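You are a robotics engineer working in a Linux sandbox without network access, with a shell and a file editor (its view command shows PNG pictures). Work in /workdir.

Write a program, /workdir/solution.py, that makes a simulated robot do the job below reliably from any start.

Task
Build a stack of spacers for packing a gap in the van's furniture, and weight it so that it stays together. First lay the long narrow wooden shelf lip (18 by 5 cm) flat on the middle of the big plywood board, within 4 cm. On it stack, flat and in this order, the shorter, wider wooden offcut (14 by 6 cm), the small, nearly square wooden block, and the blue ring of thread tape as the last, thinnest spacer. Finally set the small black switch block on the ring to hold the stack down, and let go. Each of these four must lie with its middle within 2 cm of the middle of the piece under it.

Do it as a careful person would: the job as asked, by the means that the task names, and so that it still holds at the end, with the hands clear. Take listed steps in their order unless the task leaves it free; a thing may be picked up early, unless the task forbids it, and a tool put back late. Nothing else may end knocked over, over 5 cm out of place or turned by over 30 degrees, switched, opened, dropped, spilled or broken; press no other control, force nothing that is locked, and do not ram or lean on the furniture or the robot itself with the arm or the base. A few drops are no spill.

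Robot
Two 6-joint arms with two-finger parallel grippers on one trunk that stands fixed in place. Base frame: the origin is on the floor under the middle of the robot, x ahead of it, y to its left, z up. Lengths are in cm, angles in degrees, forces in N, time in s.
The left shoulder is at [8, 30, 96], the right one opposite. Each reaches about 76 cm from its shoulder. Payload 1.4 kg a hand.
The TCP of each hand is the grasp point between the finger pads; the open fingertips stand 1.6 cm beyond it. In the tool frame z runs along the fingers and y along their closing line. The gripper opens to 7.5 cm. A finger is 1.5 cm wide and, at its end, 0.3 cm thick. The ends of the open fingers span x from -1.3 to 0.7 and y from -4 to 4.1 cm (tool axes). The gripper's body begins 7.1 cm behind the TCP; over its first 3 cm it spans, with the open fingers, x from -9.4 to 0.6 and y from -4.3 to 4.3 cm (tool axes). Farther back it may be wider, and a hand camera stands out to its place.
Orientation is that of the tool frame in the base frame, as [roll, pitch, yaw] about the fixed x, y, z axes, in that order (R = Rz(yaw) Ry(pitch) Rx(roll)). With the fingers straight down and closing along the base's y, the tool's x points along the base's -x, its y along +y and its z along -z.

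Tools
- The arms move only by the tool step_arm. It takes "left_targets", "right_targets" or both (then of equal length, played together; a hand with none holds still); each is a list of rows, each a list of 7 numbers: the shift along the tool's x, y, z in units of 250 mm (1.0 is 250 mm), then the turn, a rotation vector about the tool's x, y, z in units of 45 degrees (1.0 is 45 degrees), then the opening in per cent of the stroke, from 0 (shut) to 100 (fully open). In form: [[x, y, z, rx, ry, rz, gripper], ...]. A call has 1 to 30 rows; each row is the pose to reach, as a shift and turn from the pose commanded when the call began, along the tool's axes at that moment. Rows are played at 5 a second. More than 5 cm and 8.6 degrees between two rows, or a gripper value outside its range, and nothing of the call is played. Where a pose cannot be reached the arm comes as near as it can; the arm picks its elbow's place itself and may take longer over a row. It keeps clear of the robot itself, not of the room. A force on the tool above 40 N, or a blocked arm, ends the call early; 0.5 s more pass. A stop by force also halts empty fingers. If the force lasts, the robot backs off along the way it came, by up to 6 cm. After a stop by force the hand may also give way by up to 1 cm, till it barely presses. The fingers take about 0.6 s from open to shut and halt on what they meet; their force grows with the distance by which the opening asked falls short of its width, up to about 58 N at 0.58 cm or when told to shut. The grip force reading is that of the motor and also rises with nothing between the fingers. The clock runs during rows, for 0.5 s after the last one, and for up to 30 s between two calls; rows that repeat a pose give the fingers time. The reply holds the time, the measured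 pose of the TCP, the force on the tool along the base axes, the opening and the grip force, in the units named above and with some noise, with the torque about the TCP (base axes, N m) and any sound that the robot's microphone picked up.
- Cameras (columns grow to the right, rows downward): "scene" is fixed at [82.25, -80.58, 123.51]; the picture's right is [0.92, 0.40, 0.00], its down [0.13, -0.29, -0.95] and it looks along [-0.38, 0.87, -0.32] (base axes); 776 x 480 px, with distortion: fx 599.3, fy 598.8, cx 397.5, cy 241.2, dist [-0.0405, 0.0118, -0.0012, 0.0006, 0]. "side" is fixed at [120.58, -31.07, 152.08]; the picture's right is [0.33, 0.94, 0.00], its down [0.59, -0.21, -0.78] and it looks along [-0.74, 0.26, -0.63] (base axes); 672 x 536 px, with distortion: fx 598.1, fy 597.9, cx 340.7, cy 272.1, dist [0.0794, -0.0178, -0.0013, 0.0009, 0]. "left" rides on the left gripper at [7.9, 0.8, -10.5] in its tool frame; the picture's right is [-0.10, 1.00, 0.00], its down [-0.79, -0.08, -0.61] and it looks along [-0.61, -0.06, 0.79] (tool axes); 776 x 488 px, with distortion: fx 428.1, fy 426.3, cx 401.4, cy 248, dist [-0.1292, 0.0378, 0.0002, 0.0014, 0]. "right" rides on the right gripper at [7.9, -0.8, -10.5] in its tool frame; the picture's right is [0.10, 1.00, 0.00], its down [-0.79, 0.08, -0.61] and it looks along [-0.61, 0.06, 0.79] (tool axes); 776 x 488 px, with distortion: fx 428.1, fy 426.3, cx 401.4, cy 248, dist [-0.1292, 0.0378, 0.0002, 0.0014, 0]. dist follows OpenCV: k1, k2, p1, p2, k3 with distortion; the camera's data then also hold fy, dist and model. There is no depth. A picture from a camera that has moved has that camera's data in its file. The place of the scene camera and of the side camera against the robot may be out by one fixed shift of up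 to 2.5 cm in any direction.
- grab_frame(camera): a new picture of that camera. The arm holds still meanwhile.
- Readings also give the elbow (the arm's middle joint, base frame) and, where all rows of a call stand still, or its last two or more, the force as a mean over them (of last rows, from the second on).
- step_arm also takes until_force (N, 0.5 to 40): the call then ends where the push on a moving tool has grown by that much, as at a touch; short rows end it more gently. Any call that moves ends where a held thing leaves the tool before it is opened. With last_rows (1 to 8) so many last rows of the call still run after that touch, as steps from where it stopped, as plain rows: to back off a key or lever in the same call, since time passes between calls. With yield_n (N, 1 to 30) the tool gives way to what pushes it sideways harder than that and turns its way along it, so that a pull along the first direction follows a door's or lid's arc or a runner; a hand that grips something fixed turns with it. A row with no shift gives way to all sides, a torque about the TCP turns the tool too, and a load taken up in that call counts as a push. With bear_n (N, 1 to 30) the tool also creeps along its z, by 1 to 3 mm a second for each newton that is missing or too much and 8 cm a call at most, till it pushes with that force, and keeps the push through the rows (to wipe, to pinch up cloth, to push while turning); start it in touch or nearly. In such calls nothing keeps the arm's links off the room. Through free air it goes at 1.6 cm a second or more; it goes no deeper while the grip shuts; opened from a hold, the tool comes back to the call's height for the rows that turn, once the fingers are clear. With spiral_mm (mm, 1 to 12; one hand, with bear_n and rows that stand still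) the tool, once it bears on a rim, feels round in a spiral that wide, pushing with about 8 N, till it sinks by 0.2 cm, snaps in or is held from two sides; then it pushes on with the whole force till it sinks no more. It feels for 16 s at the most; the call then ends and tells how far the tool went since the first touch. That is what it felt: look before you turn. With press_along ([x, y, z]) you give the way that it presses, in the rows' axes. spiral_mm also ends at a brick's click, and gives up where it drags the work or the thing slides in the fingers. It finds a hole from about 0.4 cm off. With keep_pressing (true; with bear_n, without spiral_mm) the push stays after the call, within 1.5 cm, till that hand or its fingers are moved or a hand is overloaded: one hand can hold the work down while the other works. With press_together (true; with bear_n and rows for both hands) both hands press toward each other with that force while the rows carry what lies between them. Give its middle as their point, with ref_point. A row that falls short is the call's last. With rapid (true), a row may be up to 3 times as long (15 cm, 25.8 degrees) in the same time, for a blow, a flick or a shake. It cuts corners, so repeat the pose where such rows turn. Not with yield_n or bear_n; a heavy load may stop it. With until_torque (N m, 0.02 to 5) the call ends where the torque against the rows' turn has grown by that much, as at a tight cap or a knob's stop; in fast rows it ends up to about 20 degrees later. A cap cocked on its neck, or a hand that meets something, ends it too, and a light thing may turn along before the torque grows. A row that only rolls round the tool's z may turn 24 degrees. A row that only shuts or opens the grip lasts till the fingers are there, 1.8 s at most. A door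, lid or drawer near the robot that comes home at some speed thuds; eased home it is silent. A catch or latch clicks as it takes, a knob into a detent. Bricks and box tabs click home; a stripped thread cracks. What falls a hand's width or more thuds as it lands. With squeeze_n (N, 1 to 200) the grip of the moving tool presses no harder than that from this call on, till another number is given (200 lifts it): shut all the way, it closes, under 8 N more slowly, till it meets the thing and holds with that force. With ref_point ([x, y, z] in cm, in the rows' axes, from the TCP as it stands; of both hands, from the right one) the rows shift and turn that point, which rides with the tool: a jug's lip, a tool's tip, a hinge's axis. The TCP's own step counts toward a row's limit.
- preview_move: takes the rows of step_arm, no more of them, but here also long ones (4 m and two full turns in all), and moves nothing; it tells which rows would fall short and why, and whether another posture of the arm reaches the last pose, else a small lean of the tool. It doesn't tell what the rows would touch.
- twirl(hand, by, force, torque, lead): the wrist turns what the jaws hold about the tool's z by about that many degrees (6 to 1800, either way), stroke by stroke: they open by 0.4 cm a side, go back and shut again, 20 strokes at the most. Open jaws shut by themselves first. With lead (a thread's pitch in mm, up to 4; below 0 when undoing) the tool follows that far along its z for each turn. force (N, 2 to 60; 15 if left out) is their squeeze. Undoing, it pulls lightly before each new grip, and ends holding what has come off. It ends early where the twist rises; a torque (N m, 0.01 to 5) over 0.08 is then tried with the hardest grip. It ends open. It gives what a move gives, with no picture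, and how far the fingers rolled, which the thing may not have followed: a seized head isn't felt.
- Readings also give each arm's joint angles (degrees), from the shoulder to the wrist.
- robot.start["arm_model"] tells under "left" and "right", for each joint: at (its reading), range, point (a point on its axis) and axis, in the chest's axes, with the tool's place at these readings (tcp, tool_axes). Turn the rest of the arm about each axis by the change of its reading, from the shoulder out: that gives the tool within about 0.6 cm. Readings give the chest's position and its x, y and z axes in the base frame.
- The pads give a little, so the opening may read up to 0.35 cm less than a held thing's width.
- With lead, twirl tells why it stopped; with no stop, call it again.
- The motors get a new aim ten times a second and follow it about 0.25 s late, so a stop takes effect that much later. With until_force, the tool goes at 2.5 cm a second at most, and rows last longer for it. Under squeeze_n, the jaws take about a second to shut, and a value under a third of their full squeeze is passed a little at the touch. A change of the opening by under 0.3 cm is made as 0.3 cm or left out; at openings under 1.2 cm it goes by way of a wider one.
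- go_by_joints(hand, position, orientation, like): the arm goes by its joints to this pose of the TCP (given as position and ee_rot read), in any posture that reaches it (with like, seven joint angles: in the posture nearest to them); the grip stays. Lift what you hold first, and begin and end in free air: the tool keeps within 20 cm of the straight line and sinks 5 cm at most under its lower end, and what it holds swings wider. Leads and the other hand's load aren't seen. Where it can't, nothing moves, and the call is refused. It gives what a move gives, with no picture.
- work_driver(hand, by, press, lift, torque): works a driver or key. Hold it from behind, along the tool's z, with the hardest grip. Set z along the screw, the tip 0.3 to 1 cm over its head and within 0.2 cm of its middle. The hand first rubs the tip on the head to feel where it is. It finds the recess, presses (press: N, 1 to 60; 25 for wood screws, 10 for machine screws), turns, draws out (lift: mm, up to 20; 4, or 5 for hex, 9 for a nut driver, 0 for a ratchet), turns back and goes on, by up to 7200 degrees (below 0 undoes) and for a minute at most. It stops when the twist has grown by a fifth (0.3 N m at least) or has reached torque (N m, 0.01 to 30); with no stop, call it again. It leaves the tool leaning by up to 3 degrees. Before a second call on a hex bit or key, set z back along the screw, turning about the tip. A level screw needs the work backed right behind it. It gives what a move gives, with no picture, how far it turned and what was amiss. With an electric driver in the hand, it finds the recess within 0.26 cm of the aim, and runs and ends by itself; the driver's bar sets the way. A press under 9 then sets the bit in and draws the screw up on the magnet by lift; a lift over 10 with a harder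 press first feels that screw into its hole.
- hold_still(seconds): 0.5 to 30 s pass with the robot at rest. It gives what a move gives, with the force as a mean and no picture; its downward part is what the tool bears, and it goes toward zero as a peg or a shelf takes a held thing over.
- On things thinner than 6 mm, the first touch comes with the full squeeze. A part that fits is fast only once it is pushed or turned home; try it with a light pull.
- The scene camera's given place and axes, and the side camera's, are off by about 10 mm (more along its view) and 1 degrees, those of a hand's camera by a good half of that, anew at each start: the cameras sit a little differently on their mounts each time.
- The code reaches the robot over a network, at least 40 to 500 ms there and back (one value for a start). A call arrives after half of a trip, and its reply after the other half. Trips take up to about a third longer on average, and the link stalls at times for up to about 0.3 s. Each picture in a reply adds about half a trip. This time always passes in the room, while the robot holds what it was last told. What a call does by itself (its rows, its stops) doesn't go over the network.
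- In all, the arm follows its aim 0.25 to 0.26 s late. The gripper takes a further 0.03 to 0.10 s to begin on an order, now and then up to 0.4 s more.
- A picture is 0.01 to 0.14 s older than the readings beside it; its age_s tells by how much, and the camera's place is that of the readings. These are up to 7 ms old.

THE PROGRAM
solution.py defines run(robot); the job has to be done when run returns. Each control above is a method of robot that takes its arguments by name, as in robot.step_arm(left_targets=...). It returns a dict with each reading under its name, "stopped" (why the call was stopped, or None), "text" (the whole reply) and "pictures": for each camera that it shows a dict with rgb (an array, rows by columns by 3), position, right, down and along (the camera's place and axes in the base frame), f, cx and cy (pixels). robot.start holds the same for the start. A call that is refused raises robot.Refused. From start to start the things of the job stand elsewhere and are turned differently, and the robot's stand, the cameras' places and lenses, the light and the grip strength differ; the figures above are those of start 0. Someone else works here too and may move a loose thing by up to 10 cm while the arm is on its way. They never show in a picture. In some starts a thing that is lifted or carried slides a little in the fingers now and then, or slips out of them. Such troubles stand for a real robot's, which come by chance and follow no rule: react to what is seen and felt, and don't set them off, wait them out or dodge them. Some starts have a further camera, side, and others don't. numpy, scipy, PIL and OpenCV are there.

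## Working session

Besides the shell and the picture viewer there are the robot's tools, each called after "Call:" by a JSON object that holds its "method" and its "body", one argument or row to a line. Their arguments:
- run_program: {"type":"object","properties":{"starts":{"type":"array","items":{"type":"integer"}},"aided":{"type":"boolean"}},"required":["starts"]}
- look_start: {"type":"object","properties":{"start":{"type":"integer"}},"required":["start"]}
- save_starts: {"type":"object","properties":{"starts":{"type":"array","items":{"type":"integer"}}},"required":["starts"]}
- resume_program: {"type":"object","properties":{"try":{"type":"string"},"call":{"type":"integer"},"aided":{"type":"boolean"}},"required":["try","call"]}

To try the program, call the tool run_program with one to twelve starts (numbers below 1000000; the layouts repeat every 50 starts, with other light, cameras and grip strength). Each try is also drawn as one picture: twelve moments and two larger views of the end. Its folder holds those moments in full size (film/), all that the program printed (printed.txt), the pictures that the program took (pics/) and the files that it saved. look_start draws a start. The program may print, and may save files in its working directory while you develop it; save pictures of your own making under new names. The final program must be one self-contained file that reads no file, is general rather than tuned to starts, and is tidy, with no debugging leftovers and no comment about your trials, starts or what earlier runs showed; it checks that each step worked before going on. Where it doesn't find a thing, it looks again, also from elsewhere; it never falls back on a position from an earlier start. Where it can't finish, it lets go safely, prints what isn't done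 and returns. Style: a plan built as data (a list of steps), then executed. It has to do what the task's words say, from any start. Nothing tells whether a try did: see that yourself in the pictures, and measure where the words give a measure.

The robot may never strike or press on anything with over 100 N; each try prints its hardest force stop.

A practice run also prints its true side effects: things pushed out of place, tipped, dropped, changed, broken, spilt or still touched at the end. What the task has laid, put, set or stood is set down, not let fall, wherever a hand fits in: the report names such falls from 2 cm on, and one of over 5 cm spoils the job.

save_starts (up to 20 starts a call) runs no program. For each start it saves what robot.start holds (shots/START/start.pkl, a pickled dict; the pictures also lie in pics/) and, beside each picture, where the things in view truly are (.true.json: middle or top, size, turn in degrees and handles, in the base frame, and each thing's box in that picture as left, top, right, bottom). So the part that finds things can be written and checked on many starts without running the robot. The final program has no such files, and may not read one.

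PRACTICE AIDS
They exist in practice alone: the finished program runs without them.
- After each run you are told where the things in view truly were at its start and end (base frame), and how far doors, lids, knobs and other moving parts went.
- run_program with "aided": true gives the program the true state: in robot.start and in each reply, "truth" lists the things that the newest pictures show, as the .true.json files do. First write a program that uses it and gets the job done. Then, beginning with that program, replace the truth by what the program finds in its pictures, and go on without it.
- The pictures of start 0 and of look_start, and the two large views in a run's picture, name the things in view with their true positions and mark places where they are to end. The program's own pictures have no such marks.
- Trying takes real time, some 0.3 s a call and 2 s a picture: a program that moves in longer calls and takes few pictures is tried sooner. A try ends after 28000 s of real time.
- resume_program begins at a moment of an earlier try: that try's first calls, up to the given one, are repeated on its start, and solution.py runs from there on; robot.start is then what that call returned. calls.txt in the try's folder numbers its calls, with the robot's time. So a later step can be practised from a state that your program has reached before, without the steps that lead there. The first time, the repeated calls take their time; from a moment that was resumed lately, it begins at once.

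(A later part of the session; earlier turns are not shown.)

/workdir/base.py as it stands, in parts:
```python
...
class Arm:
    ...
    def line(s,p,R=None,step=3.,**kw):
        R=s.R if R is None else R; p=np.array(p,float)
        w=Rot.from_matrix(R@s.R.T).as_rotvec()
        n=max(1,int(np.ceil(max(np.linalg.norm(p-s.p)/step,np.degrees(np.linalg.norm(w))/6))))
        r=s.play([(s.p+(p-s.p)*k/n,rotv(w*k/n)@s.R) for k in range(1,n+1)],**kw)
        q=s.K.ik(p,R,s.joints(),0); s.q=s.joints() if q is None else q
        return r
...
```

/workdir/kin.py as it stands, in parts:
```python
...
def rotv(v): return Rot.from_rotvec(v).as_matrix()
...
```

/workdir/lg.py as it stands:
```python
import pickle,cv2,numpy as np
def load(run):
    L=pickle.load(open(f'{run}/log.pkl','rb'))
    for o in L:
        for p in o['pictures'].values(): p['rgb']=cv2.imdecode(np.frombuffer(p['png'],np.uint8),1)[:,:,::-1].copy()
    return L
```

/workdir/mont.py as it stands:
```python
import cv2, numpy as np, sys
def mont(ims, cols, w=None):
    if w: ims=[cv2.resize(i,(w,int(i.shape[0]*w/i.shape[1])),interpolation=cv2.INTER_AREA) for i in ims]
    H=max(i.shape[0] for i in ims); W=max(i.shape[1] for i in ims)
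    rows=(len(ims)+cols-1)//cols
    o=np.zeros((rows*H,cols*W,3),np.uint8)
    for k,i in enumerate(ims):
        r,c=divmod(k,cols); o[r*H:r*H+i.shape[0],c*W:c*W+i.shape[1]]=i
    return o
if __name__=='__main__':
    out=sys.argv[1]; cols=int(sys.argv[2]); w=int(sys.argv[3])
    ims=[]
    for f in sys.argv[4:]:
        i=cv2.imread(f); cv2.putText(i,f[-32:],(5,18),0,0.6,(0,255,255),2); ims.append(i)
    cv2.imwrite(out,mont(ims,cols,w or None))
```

View /workdir/v/a.png

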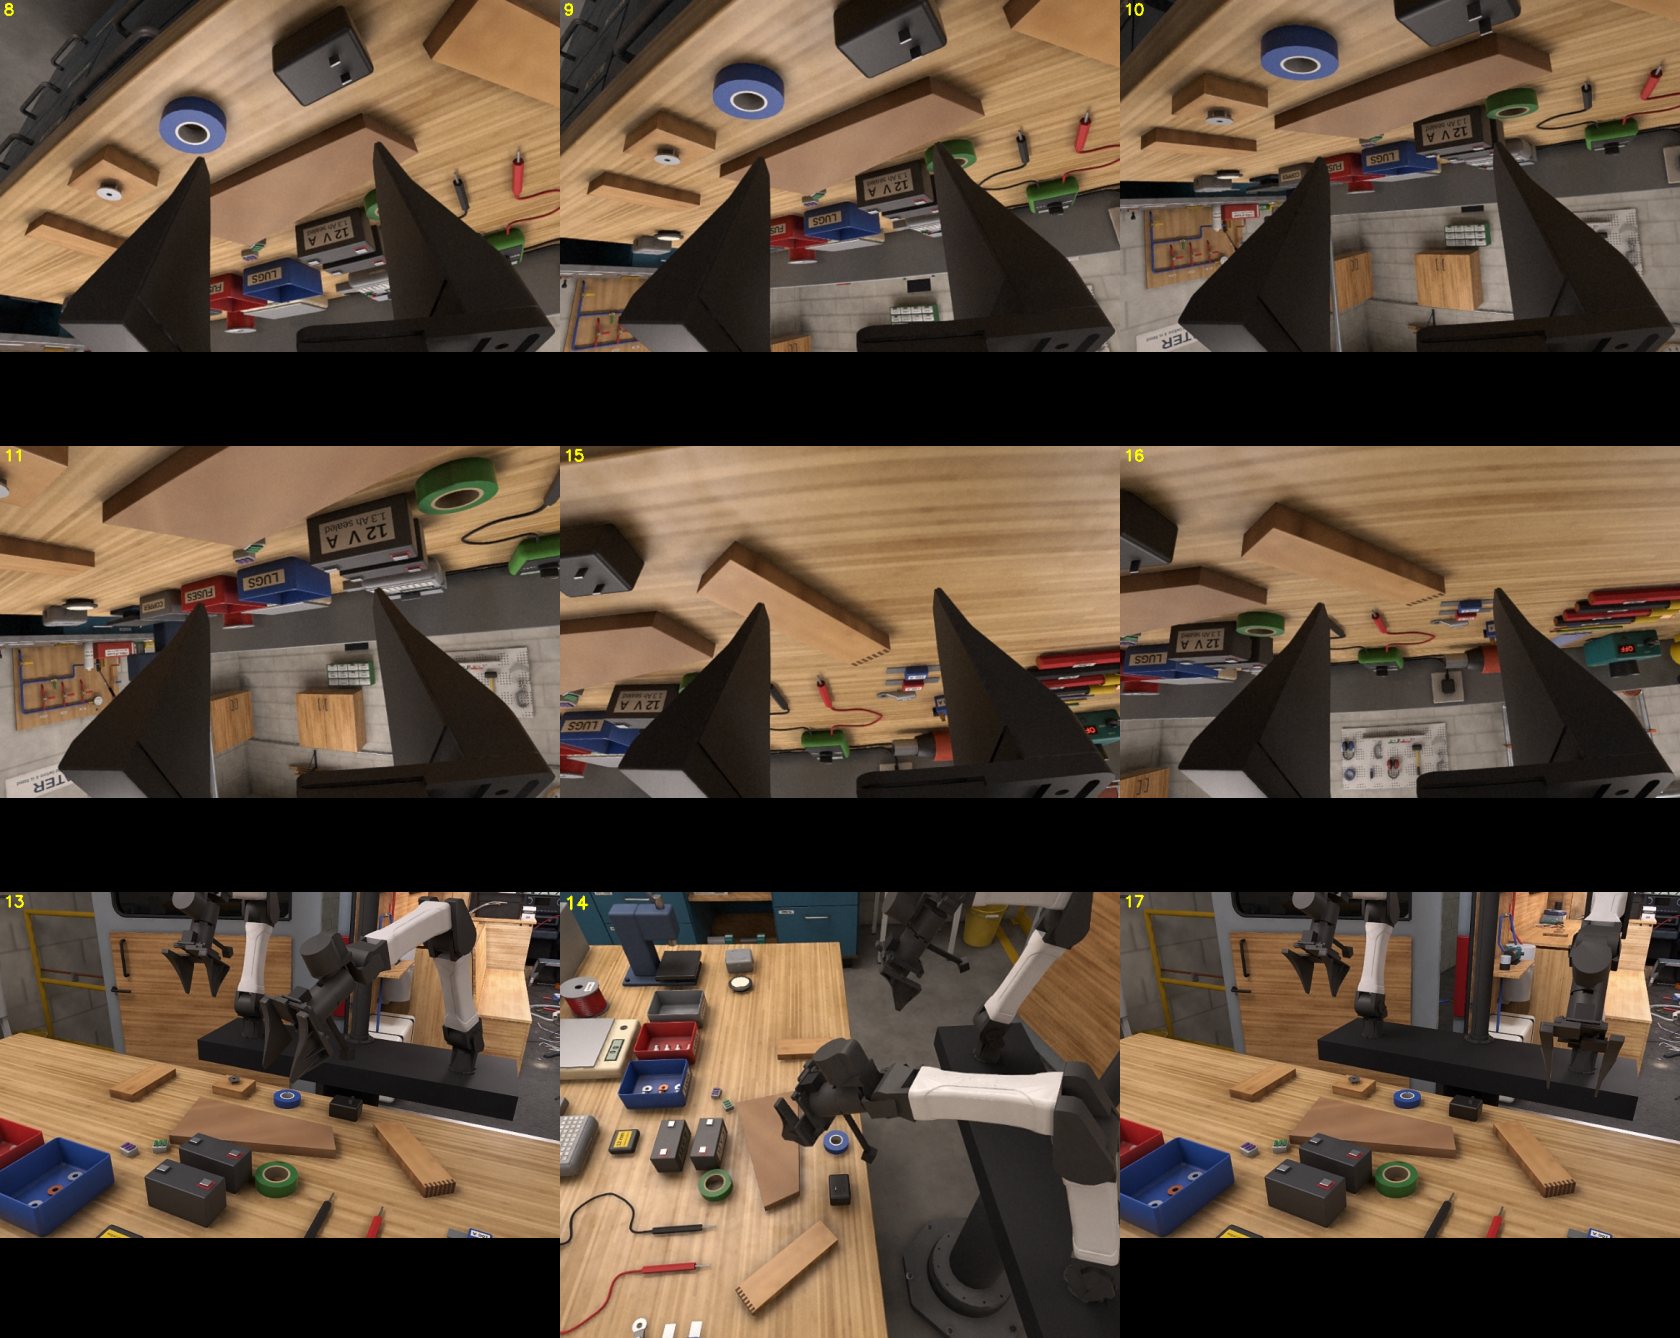

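```bash
cd /workdir; python3 - <<'E'
from lg import *
from mont import mont
L=load('runs/003_start1')
ims=[]
for i in (24,26,15,5):
    for c,p in L[i]['pictures'].items():
        im=p['rgb']; f=cv2.GaussianBlur(im.astype(np.float32),(0,0),1.0)+4
        l=np.log(f); a=l[...,0]-l[...,1]; b=l[...,1]-l[...,2]
        x=a-.55*b
        ims+= [im[:,:,::-1].copy(), cv2.applyColorMap(np.clip((x+.05)*900,0,255).astype(np.uint8),cv2.COLORMAP_TURBO), cv2.applyColorMap(np.clip((a+b-.3)*300,0,255).astype(np.uint8),cv2.COLORMAP_TURBO)]
cv2.imwrite('v/a.png',mont(ims,3,520))
E
```

```text
(no output)
```

View /workdir/v/a.png

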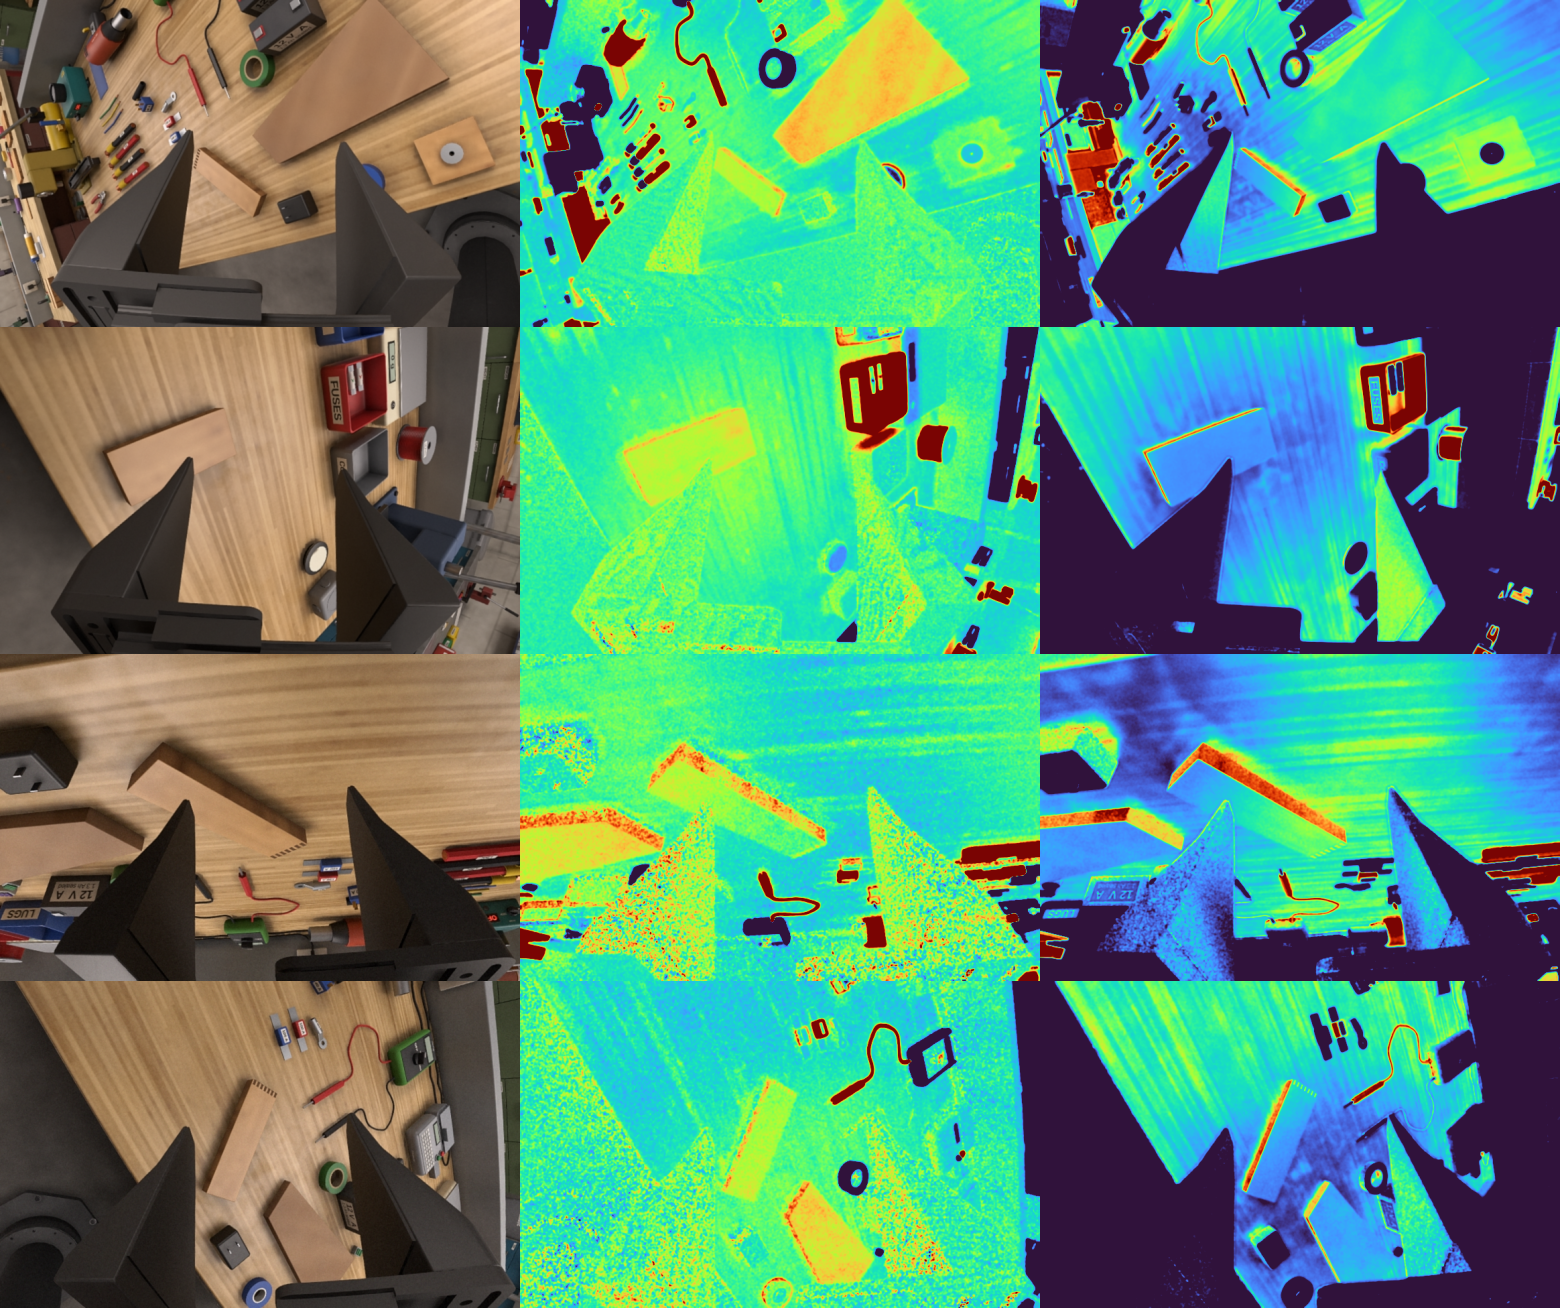

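```bash
cd /workdir; cat > vis0.py <<'E'
import numpy as np, cv2
from kin import *
class View:
    def __init__(s,p):
        s.rgb=p['rgb']; s.c=np.array(p['position'],float); s.R=Rot.from_matrix(np.column_stack([p['right'],p['down'],p['along']])).as_matrix()
        s.f=np.array([p['f'],p['fy']]); s.pp=np.array([p['cx'],p['cy']]); s.d=np.array(p['dist']); s.c0=s.c.copy(); s.R0=s.R.copy()
    def proj(s,P,c=None,R=None):
        v=(P-(s.c if c is None else c))@(s.R if R is None else R)
        z=np.maximum(v[...,2],.1); x=v[...,0]/z; y=v[...,1]/z; r=np.minimum(x*x+y*y,2.5); k1,k2,p1,p2=s.d[:4]
        g=1+k1*r+k2*r*r
        return np.stack([x*g+2*p1*x*y+p2*(r+2*x*x),y*g+p1*(r+2*y*y)+2*p2*x*y],-1)*s.f+s.pp
    def rect(s,z,x0,x1,y0,y1,res=.1,img=None):
        X,Y=np.meshgrid(np.arange(x0,x1,res),np.arange(y0,y1,res),indexing='ij')
        u=s.proj(np.stack([X,Y,0*X+z],-1)).astype(np.float32)
        return cv2.remap(s.rgb if img is None else img,u[...,0],u[...,1],cv2.INTER_LINEAR)
E
python3 - <<'E'
import pickle
from vis0 import *
from mont import mont
ims=[]
for s in (1,4,13,19):
    d=pickle.load(open(f'shots/{s}/start.pkl','rb'))
    v=View(d['pictures']['side'])
    im=v.rect(91.8,42,72,-20,22,.05)[:,:,::-1].copy()
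    a=np.radians(42); Rz=np.array([[np.cos(a),-np.sin(a)],[np.sin(a),np.cos(a)]])
    C=np.array([[-1,-1],[1,-1],[1,1],[-1,1]])*[12.3,13.6]@Rz.T+[60.7,-1.8]
    px=lambda P:((np.array(P)-[42,-20])/.05)[...,::-1].astype(np.int32)
    cv2.polylines(im,[px(C)],True,(0,255,0),1)
    for P in ([48,0],[48,-12],[48,12],[61,0]): cv2.drawMarker(im,tuple(px(P).tolist()),(255,255,255))
    ims.append(im)
cv2.imwrite('v/a.png',mont(ims,2))
E
```

```text
(no output)
```

View /workdir/v/a.png

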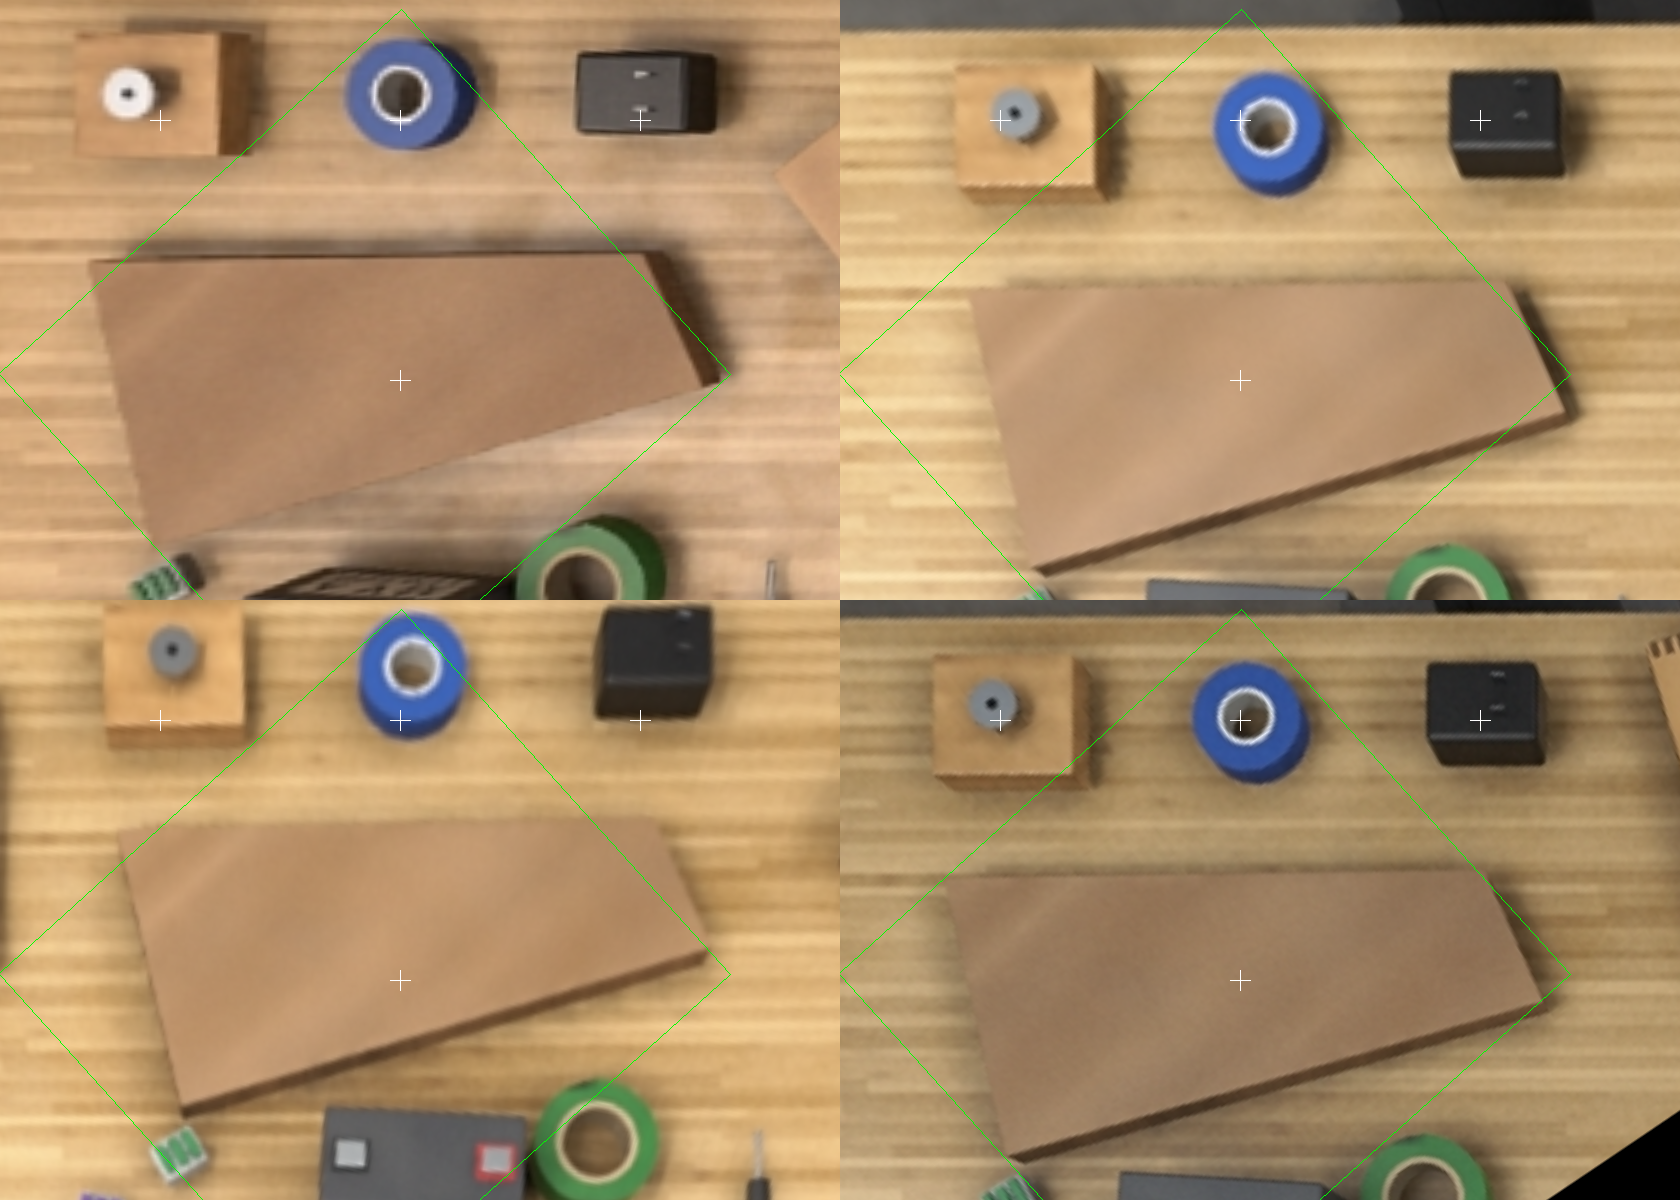

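```bash
cd /workdir; cat > vis1.py <<'E'
from vis0 import *
def rectangle(l,w): return np.array([[-l,-w],[l,-w],[l,w],[-l,w]])/2
def circle(d,n=24): a=np.arange(n)*2*np.pi/n; return np.c_[np.cos(a),np.sin(a)]*d/2
BOARD=np.array([[56.1,-14.3],[70.0,-11.5],[62.2,15.2],[55.9,12.3]])-[60.7,-1.8]
SHAPES={'board':(BOARD,1.8),'lip':(rectangle(18,5),1.9),'offcut':(rectangle(14,6),1.9),'block':(rectangle(7,6),1.9),'ring':(circle(5.4),1.5),'switch':(rectangle(5.5,4),3.0)}
NAMES={'plywood offcut':'board','shelf lip':'lip','bamboo offcut':'offcut','mounting block':'block','thread tape':'ring','switch block':'switch'}
def truth_poses(things):
    o={}
    for t in things:
        n=NAMES.get(t['name'])
        if n: o[n]=np.array([t['centre'][0],t['centre'][1],t['foot_top_z'][0],np.radians(t['yaw']-(42 if n=='board' else 0))])
    return o
def place(P,pose):
    c,s=np.cos(pose[3]),np.sin(pose[3])
    return P@np.array([[c,s,0],[-s,c,0],[0,0,1]])+pose[:3]
def edges(name,pose,eye):
    poly,h=SHAPES[name]; n=len(poly)
    e=place((eye-pose[:3])[None],np.r_[0,0,0,-pose[3]])[0]
    d=np.roll(poly,-1,0)-poly
    facing=(d[:,1]*(e[0]-poly[:,0])-d[:,0]*(e[1]-poly[:,1]))>0
    E=[]
    for i in range(n):
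        a,b=poly[i],poly[(i+1)%n]
        if e[2]>h or facing[i]: E.append((np.r_[a,h],np.r_[b,h]))
        if facing[i]: E.append((np.r_[a,0],np.r_[b,0]))
        if facing[i]!=facing[i-1] or (facing[i] and n<8): E.append((np.r_[a,0],np.r_[a,h]))
    return E
def hidden(P,eye,name,pose):
    poly,h=SHAPES[name]
    back=np.r_[0,0,0,-pose[3]]
    A=place(P-pose[:3],back); e=place((eye-pose[:3])[None],back)[0]
    d=np.roll(poly,-1,0)-poly; N=np.c_[d[:,1],-d[:,0],0*d[:,0]]; N/=np.linalg.norm(N,axis=1)[:,None]
    off=np.r_[(N[:,:2]*poly).sum(1)+.15,h+.1,-.15]; N=np.vstack([N,[0,0,1],[0,0,-1]])
    num=off-A@N.T; den=(e-A)@N.T; den[abs(den)<1e-9]=1e-9; t=num/den
    return np.maximum(np.where(den<0,t,0).max(1),0)<np.where(den>0,t,1).min(1)
FING={'right':[[(288,190),(278,193),(232,255),(120,370),(72,425),(115,488),(655,488),(692,412),(640,340),(560,265),(516,207),(499,214),(497,465),(395,465),(395,415),(274,405)]],
      'left':[[(292,220),(278,212),(205,310),(105,410),(78,448),(105,488),(776,488),(772,455),(715,360),(590,265),(530,190),(515,195),(545,438),(410,447),(408,488),(296,488)]]}
def prep(v,hand=None):
    f=cv2.GaussianBlur(v.rgb.astype(np.float32),(0,0),.8)+10; l=np.log(f)
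    a=l[...,0]-l[...,1]; b=l[...,1]-l[...,2]
    v.F=np.dstack([l.mean(2)/.05,(a-.55*b)/.018,(a+b)/.06])
    m=np.zeros(v.rgb.shape[:2],np.uint8)
    if hand: cv2.fillPoly(m,[np.array(p,np.int32) for p in FING[hand]],1); m=cv2.dilate(m,np.ones((15,15),np.uint8))
    m[:3]=m[-3:]=1; m[:,:3]=m[:,-3:]=1
    v.mask=m>0
    gx=cv2.Sobel(v.F,-1,1,0)/8; gy=cv2.Sobel(v.F,-1,0,1)/8; v.O=[]
    for k in range(12):
        t=k*np.pi/12; K=np.zeros((11,11),np.float32)
        for u in np.linspace(-5,5,41): K[int(round(5+u*np.cos(t))),int(round(5-u*np.sin(t)))]+=1/41
        g=np.linalg.norm(cv2.filter2D(gx*np.float32(np.cos(t))+gy*np.float32(np.sin(t)),-1,K),axis=2)
        g2=np.linalg.norm(cv2.filter2D(gy*np.float32(np.cos(t))-gx*np.float32(np.sin(t)),-1,K),axis=2)
        r=np.maximum(g-1.5*g2,0); r=r*r/(r*r+.5); r[v.mask]=.2
        v.O.append(cv2.GaussianBlur(cv2.dilate(r,np.ones((3,3))),(0,0),1.2))
    v.O=np.array(v.O)
def samples(v,poses,names=None,px=12):
    out=[]
    for n in names or poses:
        for k,(a,b) in enumerate(edges(n,poses[n],v.c)):
            u=v.proj(place(np.array([a,b]),poses[n])); m=int(min(40,np.ceil(np.linalg.norm(u[1]-u[0])/px)))
            for j in range(m): out.append((n,a+(b-a)*j/m,a+(b-a)*(j+1)/m,k))
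    N=np.array([o[0] for o in out]); A=np.array([o[1] for o in out]); B=np.array([o[2] for o in out]); K=np.array([o[3] for o in out])
    W=world(N,(A+B)/2,poses); ok=(W-v.c)@v.R[:,2]>3
    for n in poses: ok&=~(hidden(W,v.c,n,poses[n])&(N!=n))
    return N[ok],A[ok],B[ok],K[ok]
def world(N,P,poses):
    W=np.zeros_like(P)
    for n in poses: W[N==n]=place(P[N==n],poses[n])
    return W
def lookup(v,u,k):
    H,W=v.mask.shape; x=np.clip(np.rint(u[...,0]).astype(int),0,W-1); y=np.clip(np.rint(u[...,1]).astype(int),0,H-1)
    return v.O[k,y,x]
def align(v,poses,rng=8):
    N,A,B,K=samples(v,poses); A=world(N,A,poses); B=world(N,B,poses); best=(-1,)
    g=np.radians(np.arange(-rng,rng+.1,.4))
    for roll in np.radians(np.arange(-rng,rng+.1,1)):
        R=v.R@rotv(np.array([0,0,roll])); d=v.proj(B,R=R)-v.proj(A,R=R); k=np.rint(np.arctan2(d[:,0],-d[:,1])/np.pi*12).astype(int)%12
        wt=np.linalg.norm(d,axis=1)
        Rs=R@Rot.from_rotvec([[a,b,0] for a in g for b in g]).as_matrix()
        sc=lookup(v,v.proj((A+B)/2,R=Rs),k)@wt/wt.sum(); i=sc.argmax()
        if sc[i]>best[0]: best=(sc[i],Rs[i])
    v.R=best[1]; return best[0]
def match(v,a,b,w):
    d=b-a; L=np.linalg.norm(d,axis=1); n=np.c_[-d[:,1],d[:,0]]/np.maximum(L,1e-6)[:,None]
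    o=np.arange(-w-1,w+1.1,.5); t=np.linspace(.05,.95,8)
    G=(a[:,None,None]+d[:,None,None]*t[None,None,:,None]+n[:,None,None]*o[None,:,None,None]).astype(np.float32)
    sh=G.shape[:3]; G=G.reshape(len(a),-1,2)
    F=cv2.remap(v.F,G,None,cv2.INTER_LINEAR).reshape(*sh,3).mean(2)
    bad=cv2.remap(v.mask.astype(np.uint8),G,None,cv2.INTER_NEAREST,borderValue=1).any(1)
    g=np.linalg.norm(F[:,2:]-F[:,:-2],axis=2); o=o[1:-1]
    pk=(g[:,1:-1]>=g[:,2:])&(g[:,1:-1]>g[:,:-2]); gg=g[:,1:-1]
    sc=pk*gg/(gg+1)*np.exp(-.5*(o[1:-1]/(.7*w))**2); i=sc.argmax(1)+1; r=np.arange(len(a))
    y0,y1,y2=g[r,i-1],g[r,i],g[r,i+1]; off=o[i]+.25*np.clip((y0-y2)/np.minimum(y0-2*y1+y2,-1e-6),-1,1)
    wt=np.where(bad|(sc.max(1)<=0),0,y1**2/(y1**2+.4))*np.minimum(L/10,1)
    return (a+b)/2+n*off[:,None],n,wt,bad
def refine(v,poses,sc=1.5,sr=.1):
    for w in (8,6,5,4,3,2,2):
        N,A,B,K=samples(v,poses); A=world(N,A,poses); B=world(N,B,poses); M=(A+B)/2
        tgt,n,wt,bad=match(v,v.proj(A),v.proj(B),w)
        for it in range(3):
            f=lambda x:((v.proj(M,v.c+x[:3],rotv(x[3:])@v.R)-tgt)*n).sum(1)
            r=f(np.zeros(6)); J=np.array([(f(e*1e-4)-r)/1e-4 for e in np.eye(6)]).T
            W=wt/(1+(r/(.25*w))**2); P=np.r_[[1/sc**2]*3,[1/sr**2]*3]; x0=np.r_[v.c-v.c0,Rot.from_matrix(v.R@v.R0.T).as_rotvec()]
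            H=J.T@(J*W[:,None])+np.diag(P); x=-np.linalg.solve(H,J.T@(W*r)+P*x0); v.c=v.c+x[:3]; v.R=rotv(x[3:])@v.R
    v.fit=(N,K,r,wt,bad)
    return (wt*(abs(r)<1)).sum()/max(1,(~bad).sum()),(~bad).sum(),np.sqrt(np.diag(np.linalg.inv(H)))[:3]
def draw(v,poses,s=1):
    im=cv2.resize(v.rgb[:,:,::-1],None,fx=s,fy=s,interpolation=cv2.INTER_CUBIC); N,A,B,K=samples(v,poses)
    for a,b in zip(v.proj(world(N,A,poses)),v.proj(world(N,B,poses))):
        if abs(a).max()<2000: cv2.line(im,tuple((((a*.7+b*.3)+.5)*s*16-8).astype(int).tolist()),tuple((((a*.3+b*.7)+.5)*s*16-8).astype(int).tolist()),(0,255,0),1,cv2.LINE_AA,4)
    return im
E
cat > cal1.py <<'E'
import sys
from vis1 import *
from lg import load
from mont import mont
np.set_printoptions(precision=2,suppress=True,linewidth=200)
L=load(sys.argv[1]); poses=truth_poses(L[0]['truth'] if isinstance(L[0]['truth'],list) else L[0]['truth']['things'])
ims=[]; acc={}
for i,o in enumerate(L):
    if o['tag'] not in('look','pose'): continue
    for h,p in o['pictures'].items():
        v=View(p); prep(v,h); s=align(v,poses); q=refine(v,poses)
        sg=1 if h=='left' else -1
        Rtc=Rot.from_matrix(np.array([[-.1*sg,1,0],[-.79,-.08*sg,-.61],[-.61,-.06*sg,.79]]).T).as_matrix(); ct=np.array([7.9,.8*sg,-10.5])
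        Rt0=v.R0@Rtc.T; Rt=v.R@Rtc.T; dp=(v.c-Rt@ct)-(v.c0-Rt0@ct); w=Rot.from_matrix(Rt@Rt0.T).as_rotvec(degrees=True)
        print(i,h[0],'%.2f %.2f %3d'%(s,q[0],q[1]),q[2],'tcp',(v.c0-Rt0@ct).round(0),'dTCP',dp,'tool',dp@Rt0,'rot',w.round(1),'tool',(w@Rt0).round(1))
        im=draw(v,poses); cv2.putText(im,str(i),(5,20),0,.7,(0,255,255),2); ims.append(im)
        N,K,r,wt,bad=v.fit
        for k in range(12):
            m=(N=='board')&(K==k)&(wt>.3)
cv2.imwrite('v/a.png',mont([ims[k] for k in (0,3,6,8,17,19)],2))
E
time python3 cal1.py runs/003_start1
```

```text
1 l 0.38 0.68 153 [0.15 0.18 0.13] tcp [ 47.   9. 117.] dTCP [ 0.36 -0.14 -1.44] tool [-0.61  0.72  1.16] rot [1.5 0.6 2.1] tool [ 0.1 -2.6 -0.6]
2 l 0.40 0.70 166 [0.13 0.13 0.09] tcp [ 50.   9. 111.] dTCP [ 0.35 -0.16 -1.34] tool [-0.67  0.33  1.18] rot [1.2 1.5 1.1] tool [-1.  -1.5 -1.3]
3 l 0.57 0.60 232 [0.18 0.1  0.12] tcp [ 44.   9. 120.] dTCP [ 0.26 -0.11 -0.26] tool [-0.02  0.02  0.38] rot [2.  0.7 2.4] tool [ 2.3  2.1 -0.5]
4 l 0.53 0.47 241 [0.27 0.12 0.12] tcp [ 54.   8. 119.] dTCP [ 0.03  0.85 -0.81] tool [ 0.36 -1.05  0.38] rot [-1.1  0.5  1.6] tool [ 0.1  0.1 -2. ]
5 l 0.56 0.64 144 [0.29 0.25 0.23] tcp [ 47.  35. 119.] dTCP [ 0.76 -0.33  0.83] tool [ 0.03  1.17 -0.15] rot [2.2 2.2 1.4] tool [2.7 1.9 0.9]
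6 l 0.22 0.84  84 [0.28 0.33 0.21] tcp [ 50.  28. 111.] dTCP [ 0.89 -1.32 -0.3 ] tool [ 1.25 -0.14  1.03] rot [4.6 3.3 1.8] tool [-2.3 -5.3  1.3]
8 l 0.55 0.55 301 [0.03 0.03 0.04] tcp [ 45.  10. 102.] dTCP [ 0.15  0.34 -0.52] tool [0.22 0.36 0.48] rot [2.4 0.5 2.3] tool [-2.6  1.6 -1.5]
9 l 0.55 0.64 301 [0.04 0.03 0.04] tcp [ 45.  10. 102.] dTCP [ 0.27  0.46 -0.45] tool [0.24 0.54 0.38] rot [2.1 1.5 1.9] tool [-2.   2.3 -0.9]
10 l 0.53 0.66 296 [0.04 0.03 0.03] tcp [ 45.  10. 102.] dTCP [ 0.28  0.36 -0.57] tool [0.39 0.45 0.42] rot [1.6 1.6 1.8] tool [-1.8  2.2 -0.8]
11 l 0.26 0.67 145 [0.06 0.09 0.07] tcp [ 55.   2. 102.] dTCP [ 0.62  0.4  -0.69] tool [0.32 0.66 0.69] rot [1.4 1.8 1.9] tool [-1.7  2.3 -0.9]
12 l 0.26 0.68 136 [0.06 0.1  0.06] tcp [ 55.   2. 102.] dTCP [ 0.62  0.44 -0.79] tool [0.52 0.69 0.68] rot [1.2 2.  1.9] tool [-1.6  2.4 -1. ]
15 l 0.37 0.68 183 [0.05 0.09 0.06] tcp [ 46.  30. 100.] dTCP [ 0.26  0.18 -0.57] tool [-0.05  0.18  0.62] rot [0.7 1.6 1. ] tool [-1.   1.6 -0.7]
16 l 0.36 0.60 182 [0.05 0.09 0.05] tcp [ 46.  30. 100.] dTCP [ 0.22  0.41 -0.56] tool [0.19 0.42 0.57] rot [0.  1.8 0.8] tool [-0.5  1.8 -0.6]
19 l 0.60 0.62 211 [0.07 0.07 0.07] tcp [ 46.  25. 100.] dTCP [ 0.2   0.37 -0.38] tool [0.37 0.36 0.22] rot [1.9 2.2 1.3] tool [ 0.1  2.7 -1.5]
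20 l 0.51 0.63 236 [0.06 0.04 0.07] tcp [ 46.  25. 100.] dTCP [-0.14  0.17 -0.32] tool [ 0.28 -0.14  0.24] rot [2.3 1.4 1.1] tool [ 0.9  2.3 -1.5]
21 r 0.44 0.83 140 [0.17 0.15 0.14] tcp [ 48.  -8. 117.] dTCP [-0.51 -0.48  0.77] tool [ 0.05  0.22 -1.01] rot [ 1.8 -0.  -2.2] tool [-1.4 -0.2  2.5]
22 r 0.44 0.80 142 [0.14 0.19 0.12] tcp [ 50.  -9. 111.] dTCP [-0.39  0.04  0.9 ] tool [ 0.62  0.11 -0.76] rot [ 0.2  0.4 -2.7] tool [-1.1 -1.1  2.2]
23 r 0.49 0.69 203 [0.18 0.12 0.16] tcp [ 44.  -9. 120.] dTCP [-0.62 -0.38  0.74] tool [ 0.16  0.03 -1.02] rot [ 1.2  1.3 -2.1] tool [-0.9  0.1  2.6]
24 r 0.49 0.67 212 [0.21 0.11 0.09] tcp [ 54.  -8. 119.] dTCP [-0.84 -0.16  0.45] tool [-0.3   0.17 -0.9 ] rot [ 0.8  0.7 -1.8] tool [-0.4  0.3  2. ]
25 r 0.46 0.66 126 [0.26 0.22 0.23] tcp [ 47. -34. 119.] dTCP [0.04 0.34 0.92] tool [ 0.01 -0.69 -0.7 ] rot [ 0.8  1.7 -2.2] tool [-2.2  0.3  1.7]
26 r 0.22 0.89  65 [0.42 0.39 0.29] tcp [ 50. -27. 111.] dTCP [-0.16 -0.24  0.93] tool [ 0.03  0.53 -0.82] rot [ 1.7  0.  -2.4] tool [-0.5 -0.3  2.8]
28 r 0.40 0.59 242 [0.03 0.03 0.04] tcp [ 45. -10. 102.] dTCP [-0.69 -0.09  0.21] tool [ 0.52  0.26 -0.43] rot [ 1.6 -0.2 -2.3] tool [-0.4 -0.9  2.6]
29 r 0.37 0.53 236 [0.04 0.03 0.05] tcp [ 45. -10. 102.] dTCP [-0.78 -0.07  0.23] tool [ 0.46  0.32 -0.59] rot [ 1.8  0.3 -1.8] tool [-0.4 -0.6  2.5]
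30 r 0.31 0.59 236 [0.06 0.05 0.06] tcp [ 45. -10. 102.] dTCP [-1.03 -0.17  0.3 ] tool [ 0.41  0.37 -0.93] rot [ 2.   0.7 -1.1] tool [-0.5 -0.4  2.3]
31 r 0.26 0.67 136 [0.06 0.07 0.05] tcp [ 55.  -2. 102.] dTCP [-0.51  0.13  0.03] tool [ 0.21  0.37 -0.3 ] rot [ 2.   0.7 -1.2] tool [-0.4 -0.4  2.4]
32 r 0.29 0.61 120 [0.08 0.12 0.06] tcp [ 55.  -2. 101.] dTCP [-0.34  0.82 -0.24] tool [0.14 0.88 0.23] rot [ 2.1  0.7 -1. ] tool [-0.2 -0.4  2.4]
35 r 0.37 0.63 158 [0.04 0.07 0.04] tcp [ 46. -30. 100.] dTCP [-0.63  0.21  0.36] tool [ 0.47  0.21 -0.55] rot [ 1.4 -1.  -2.3] tool [-0.5 -1.   2.7]
36 r 0.36 0.58 162 [0.04 0.06 0.03] tcp [ 46. -30. 100.] dTCP [-0.83  0.19  0.34] tool [ 0.42  0.19 -0.78] rot [ 1.9 -0.9 -1.8] tool [-0.4 -0.9  2.6]
39 r 0.37 0.38 172 [0.06 0.05 0.07] tcp [ 46. -25. 100.] dTCP [-0.43 -0.09 -0.13] tool [ 0.32  0.32 -0.04] rot [ 1.2  0.1 -1.9] tool [ 0.4 -0.9  2. ]
40 r 0.36 0.39 217 [0.06 0.05 0.07] tcp [ 46. -25. 100.] dTCP [-0.34 -0.25 -0.12] tool [0.28 0.33 0.02] rot [ 0.4  0.1 -2.1] tool [ 0.6 -0.4  2. ]
real	0m30.145s
user	0m47.062s
sys	0m2.436s
```

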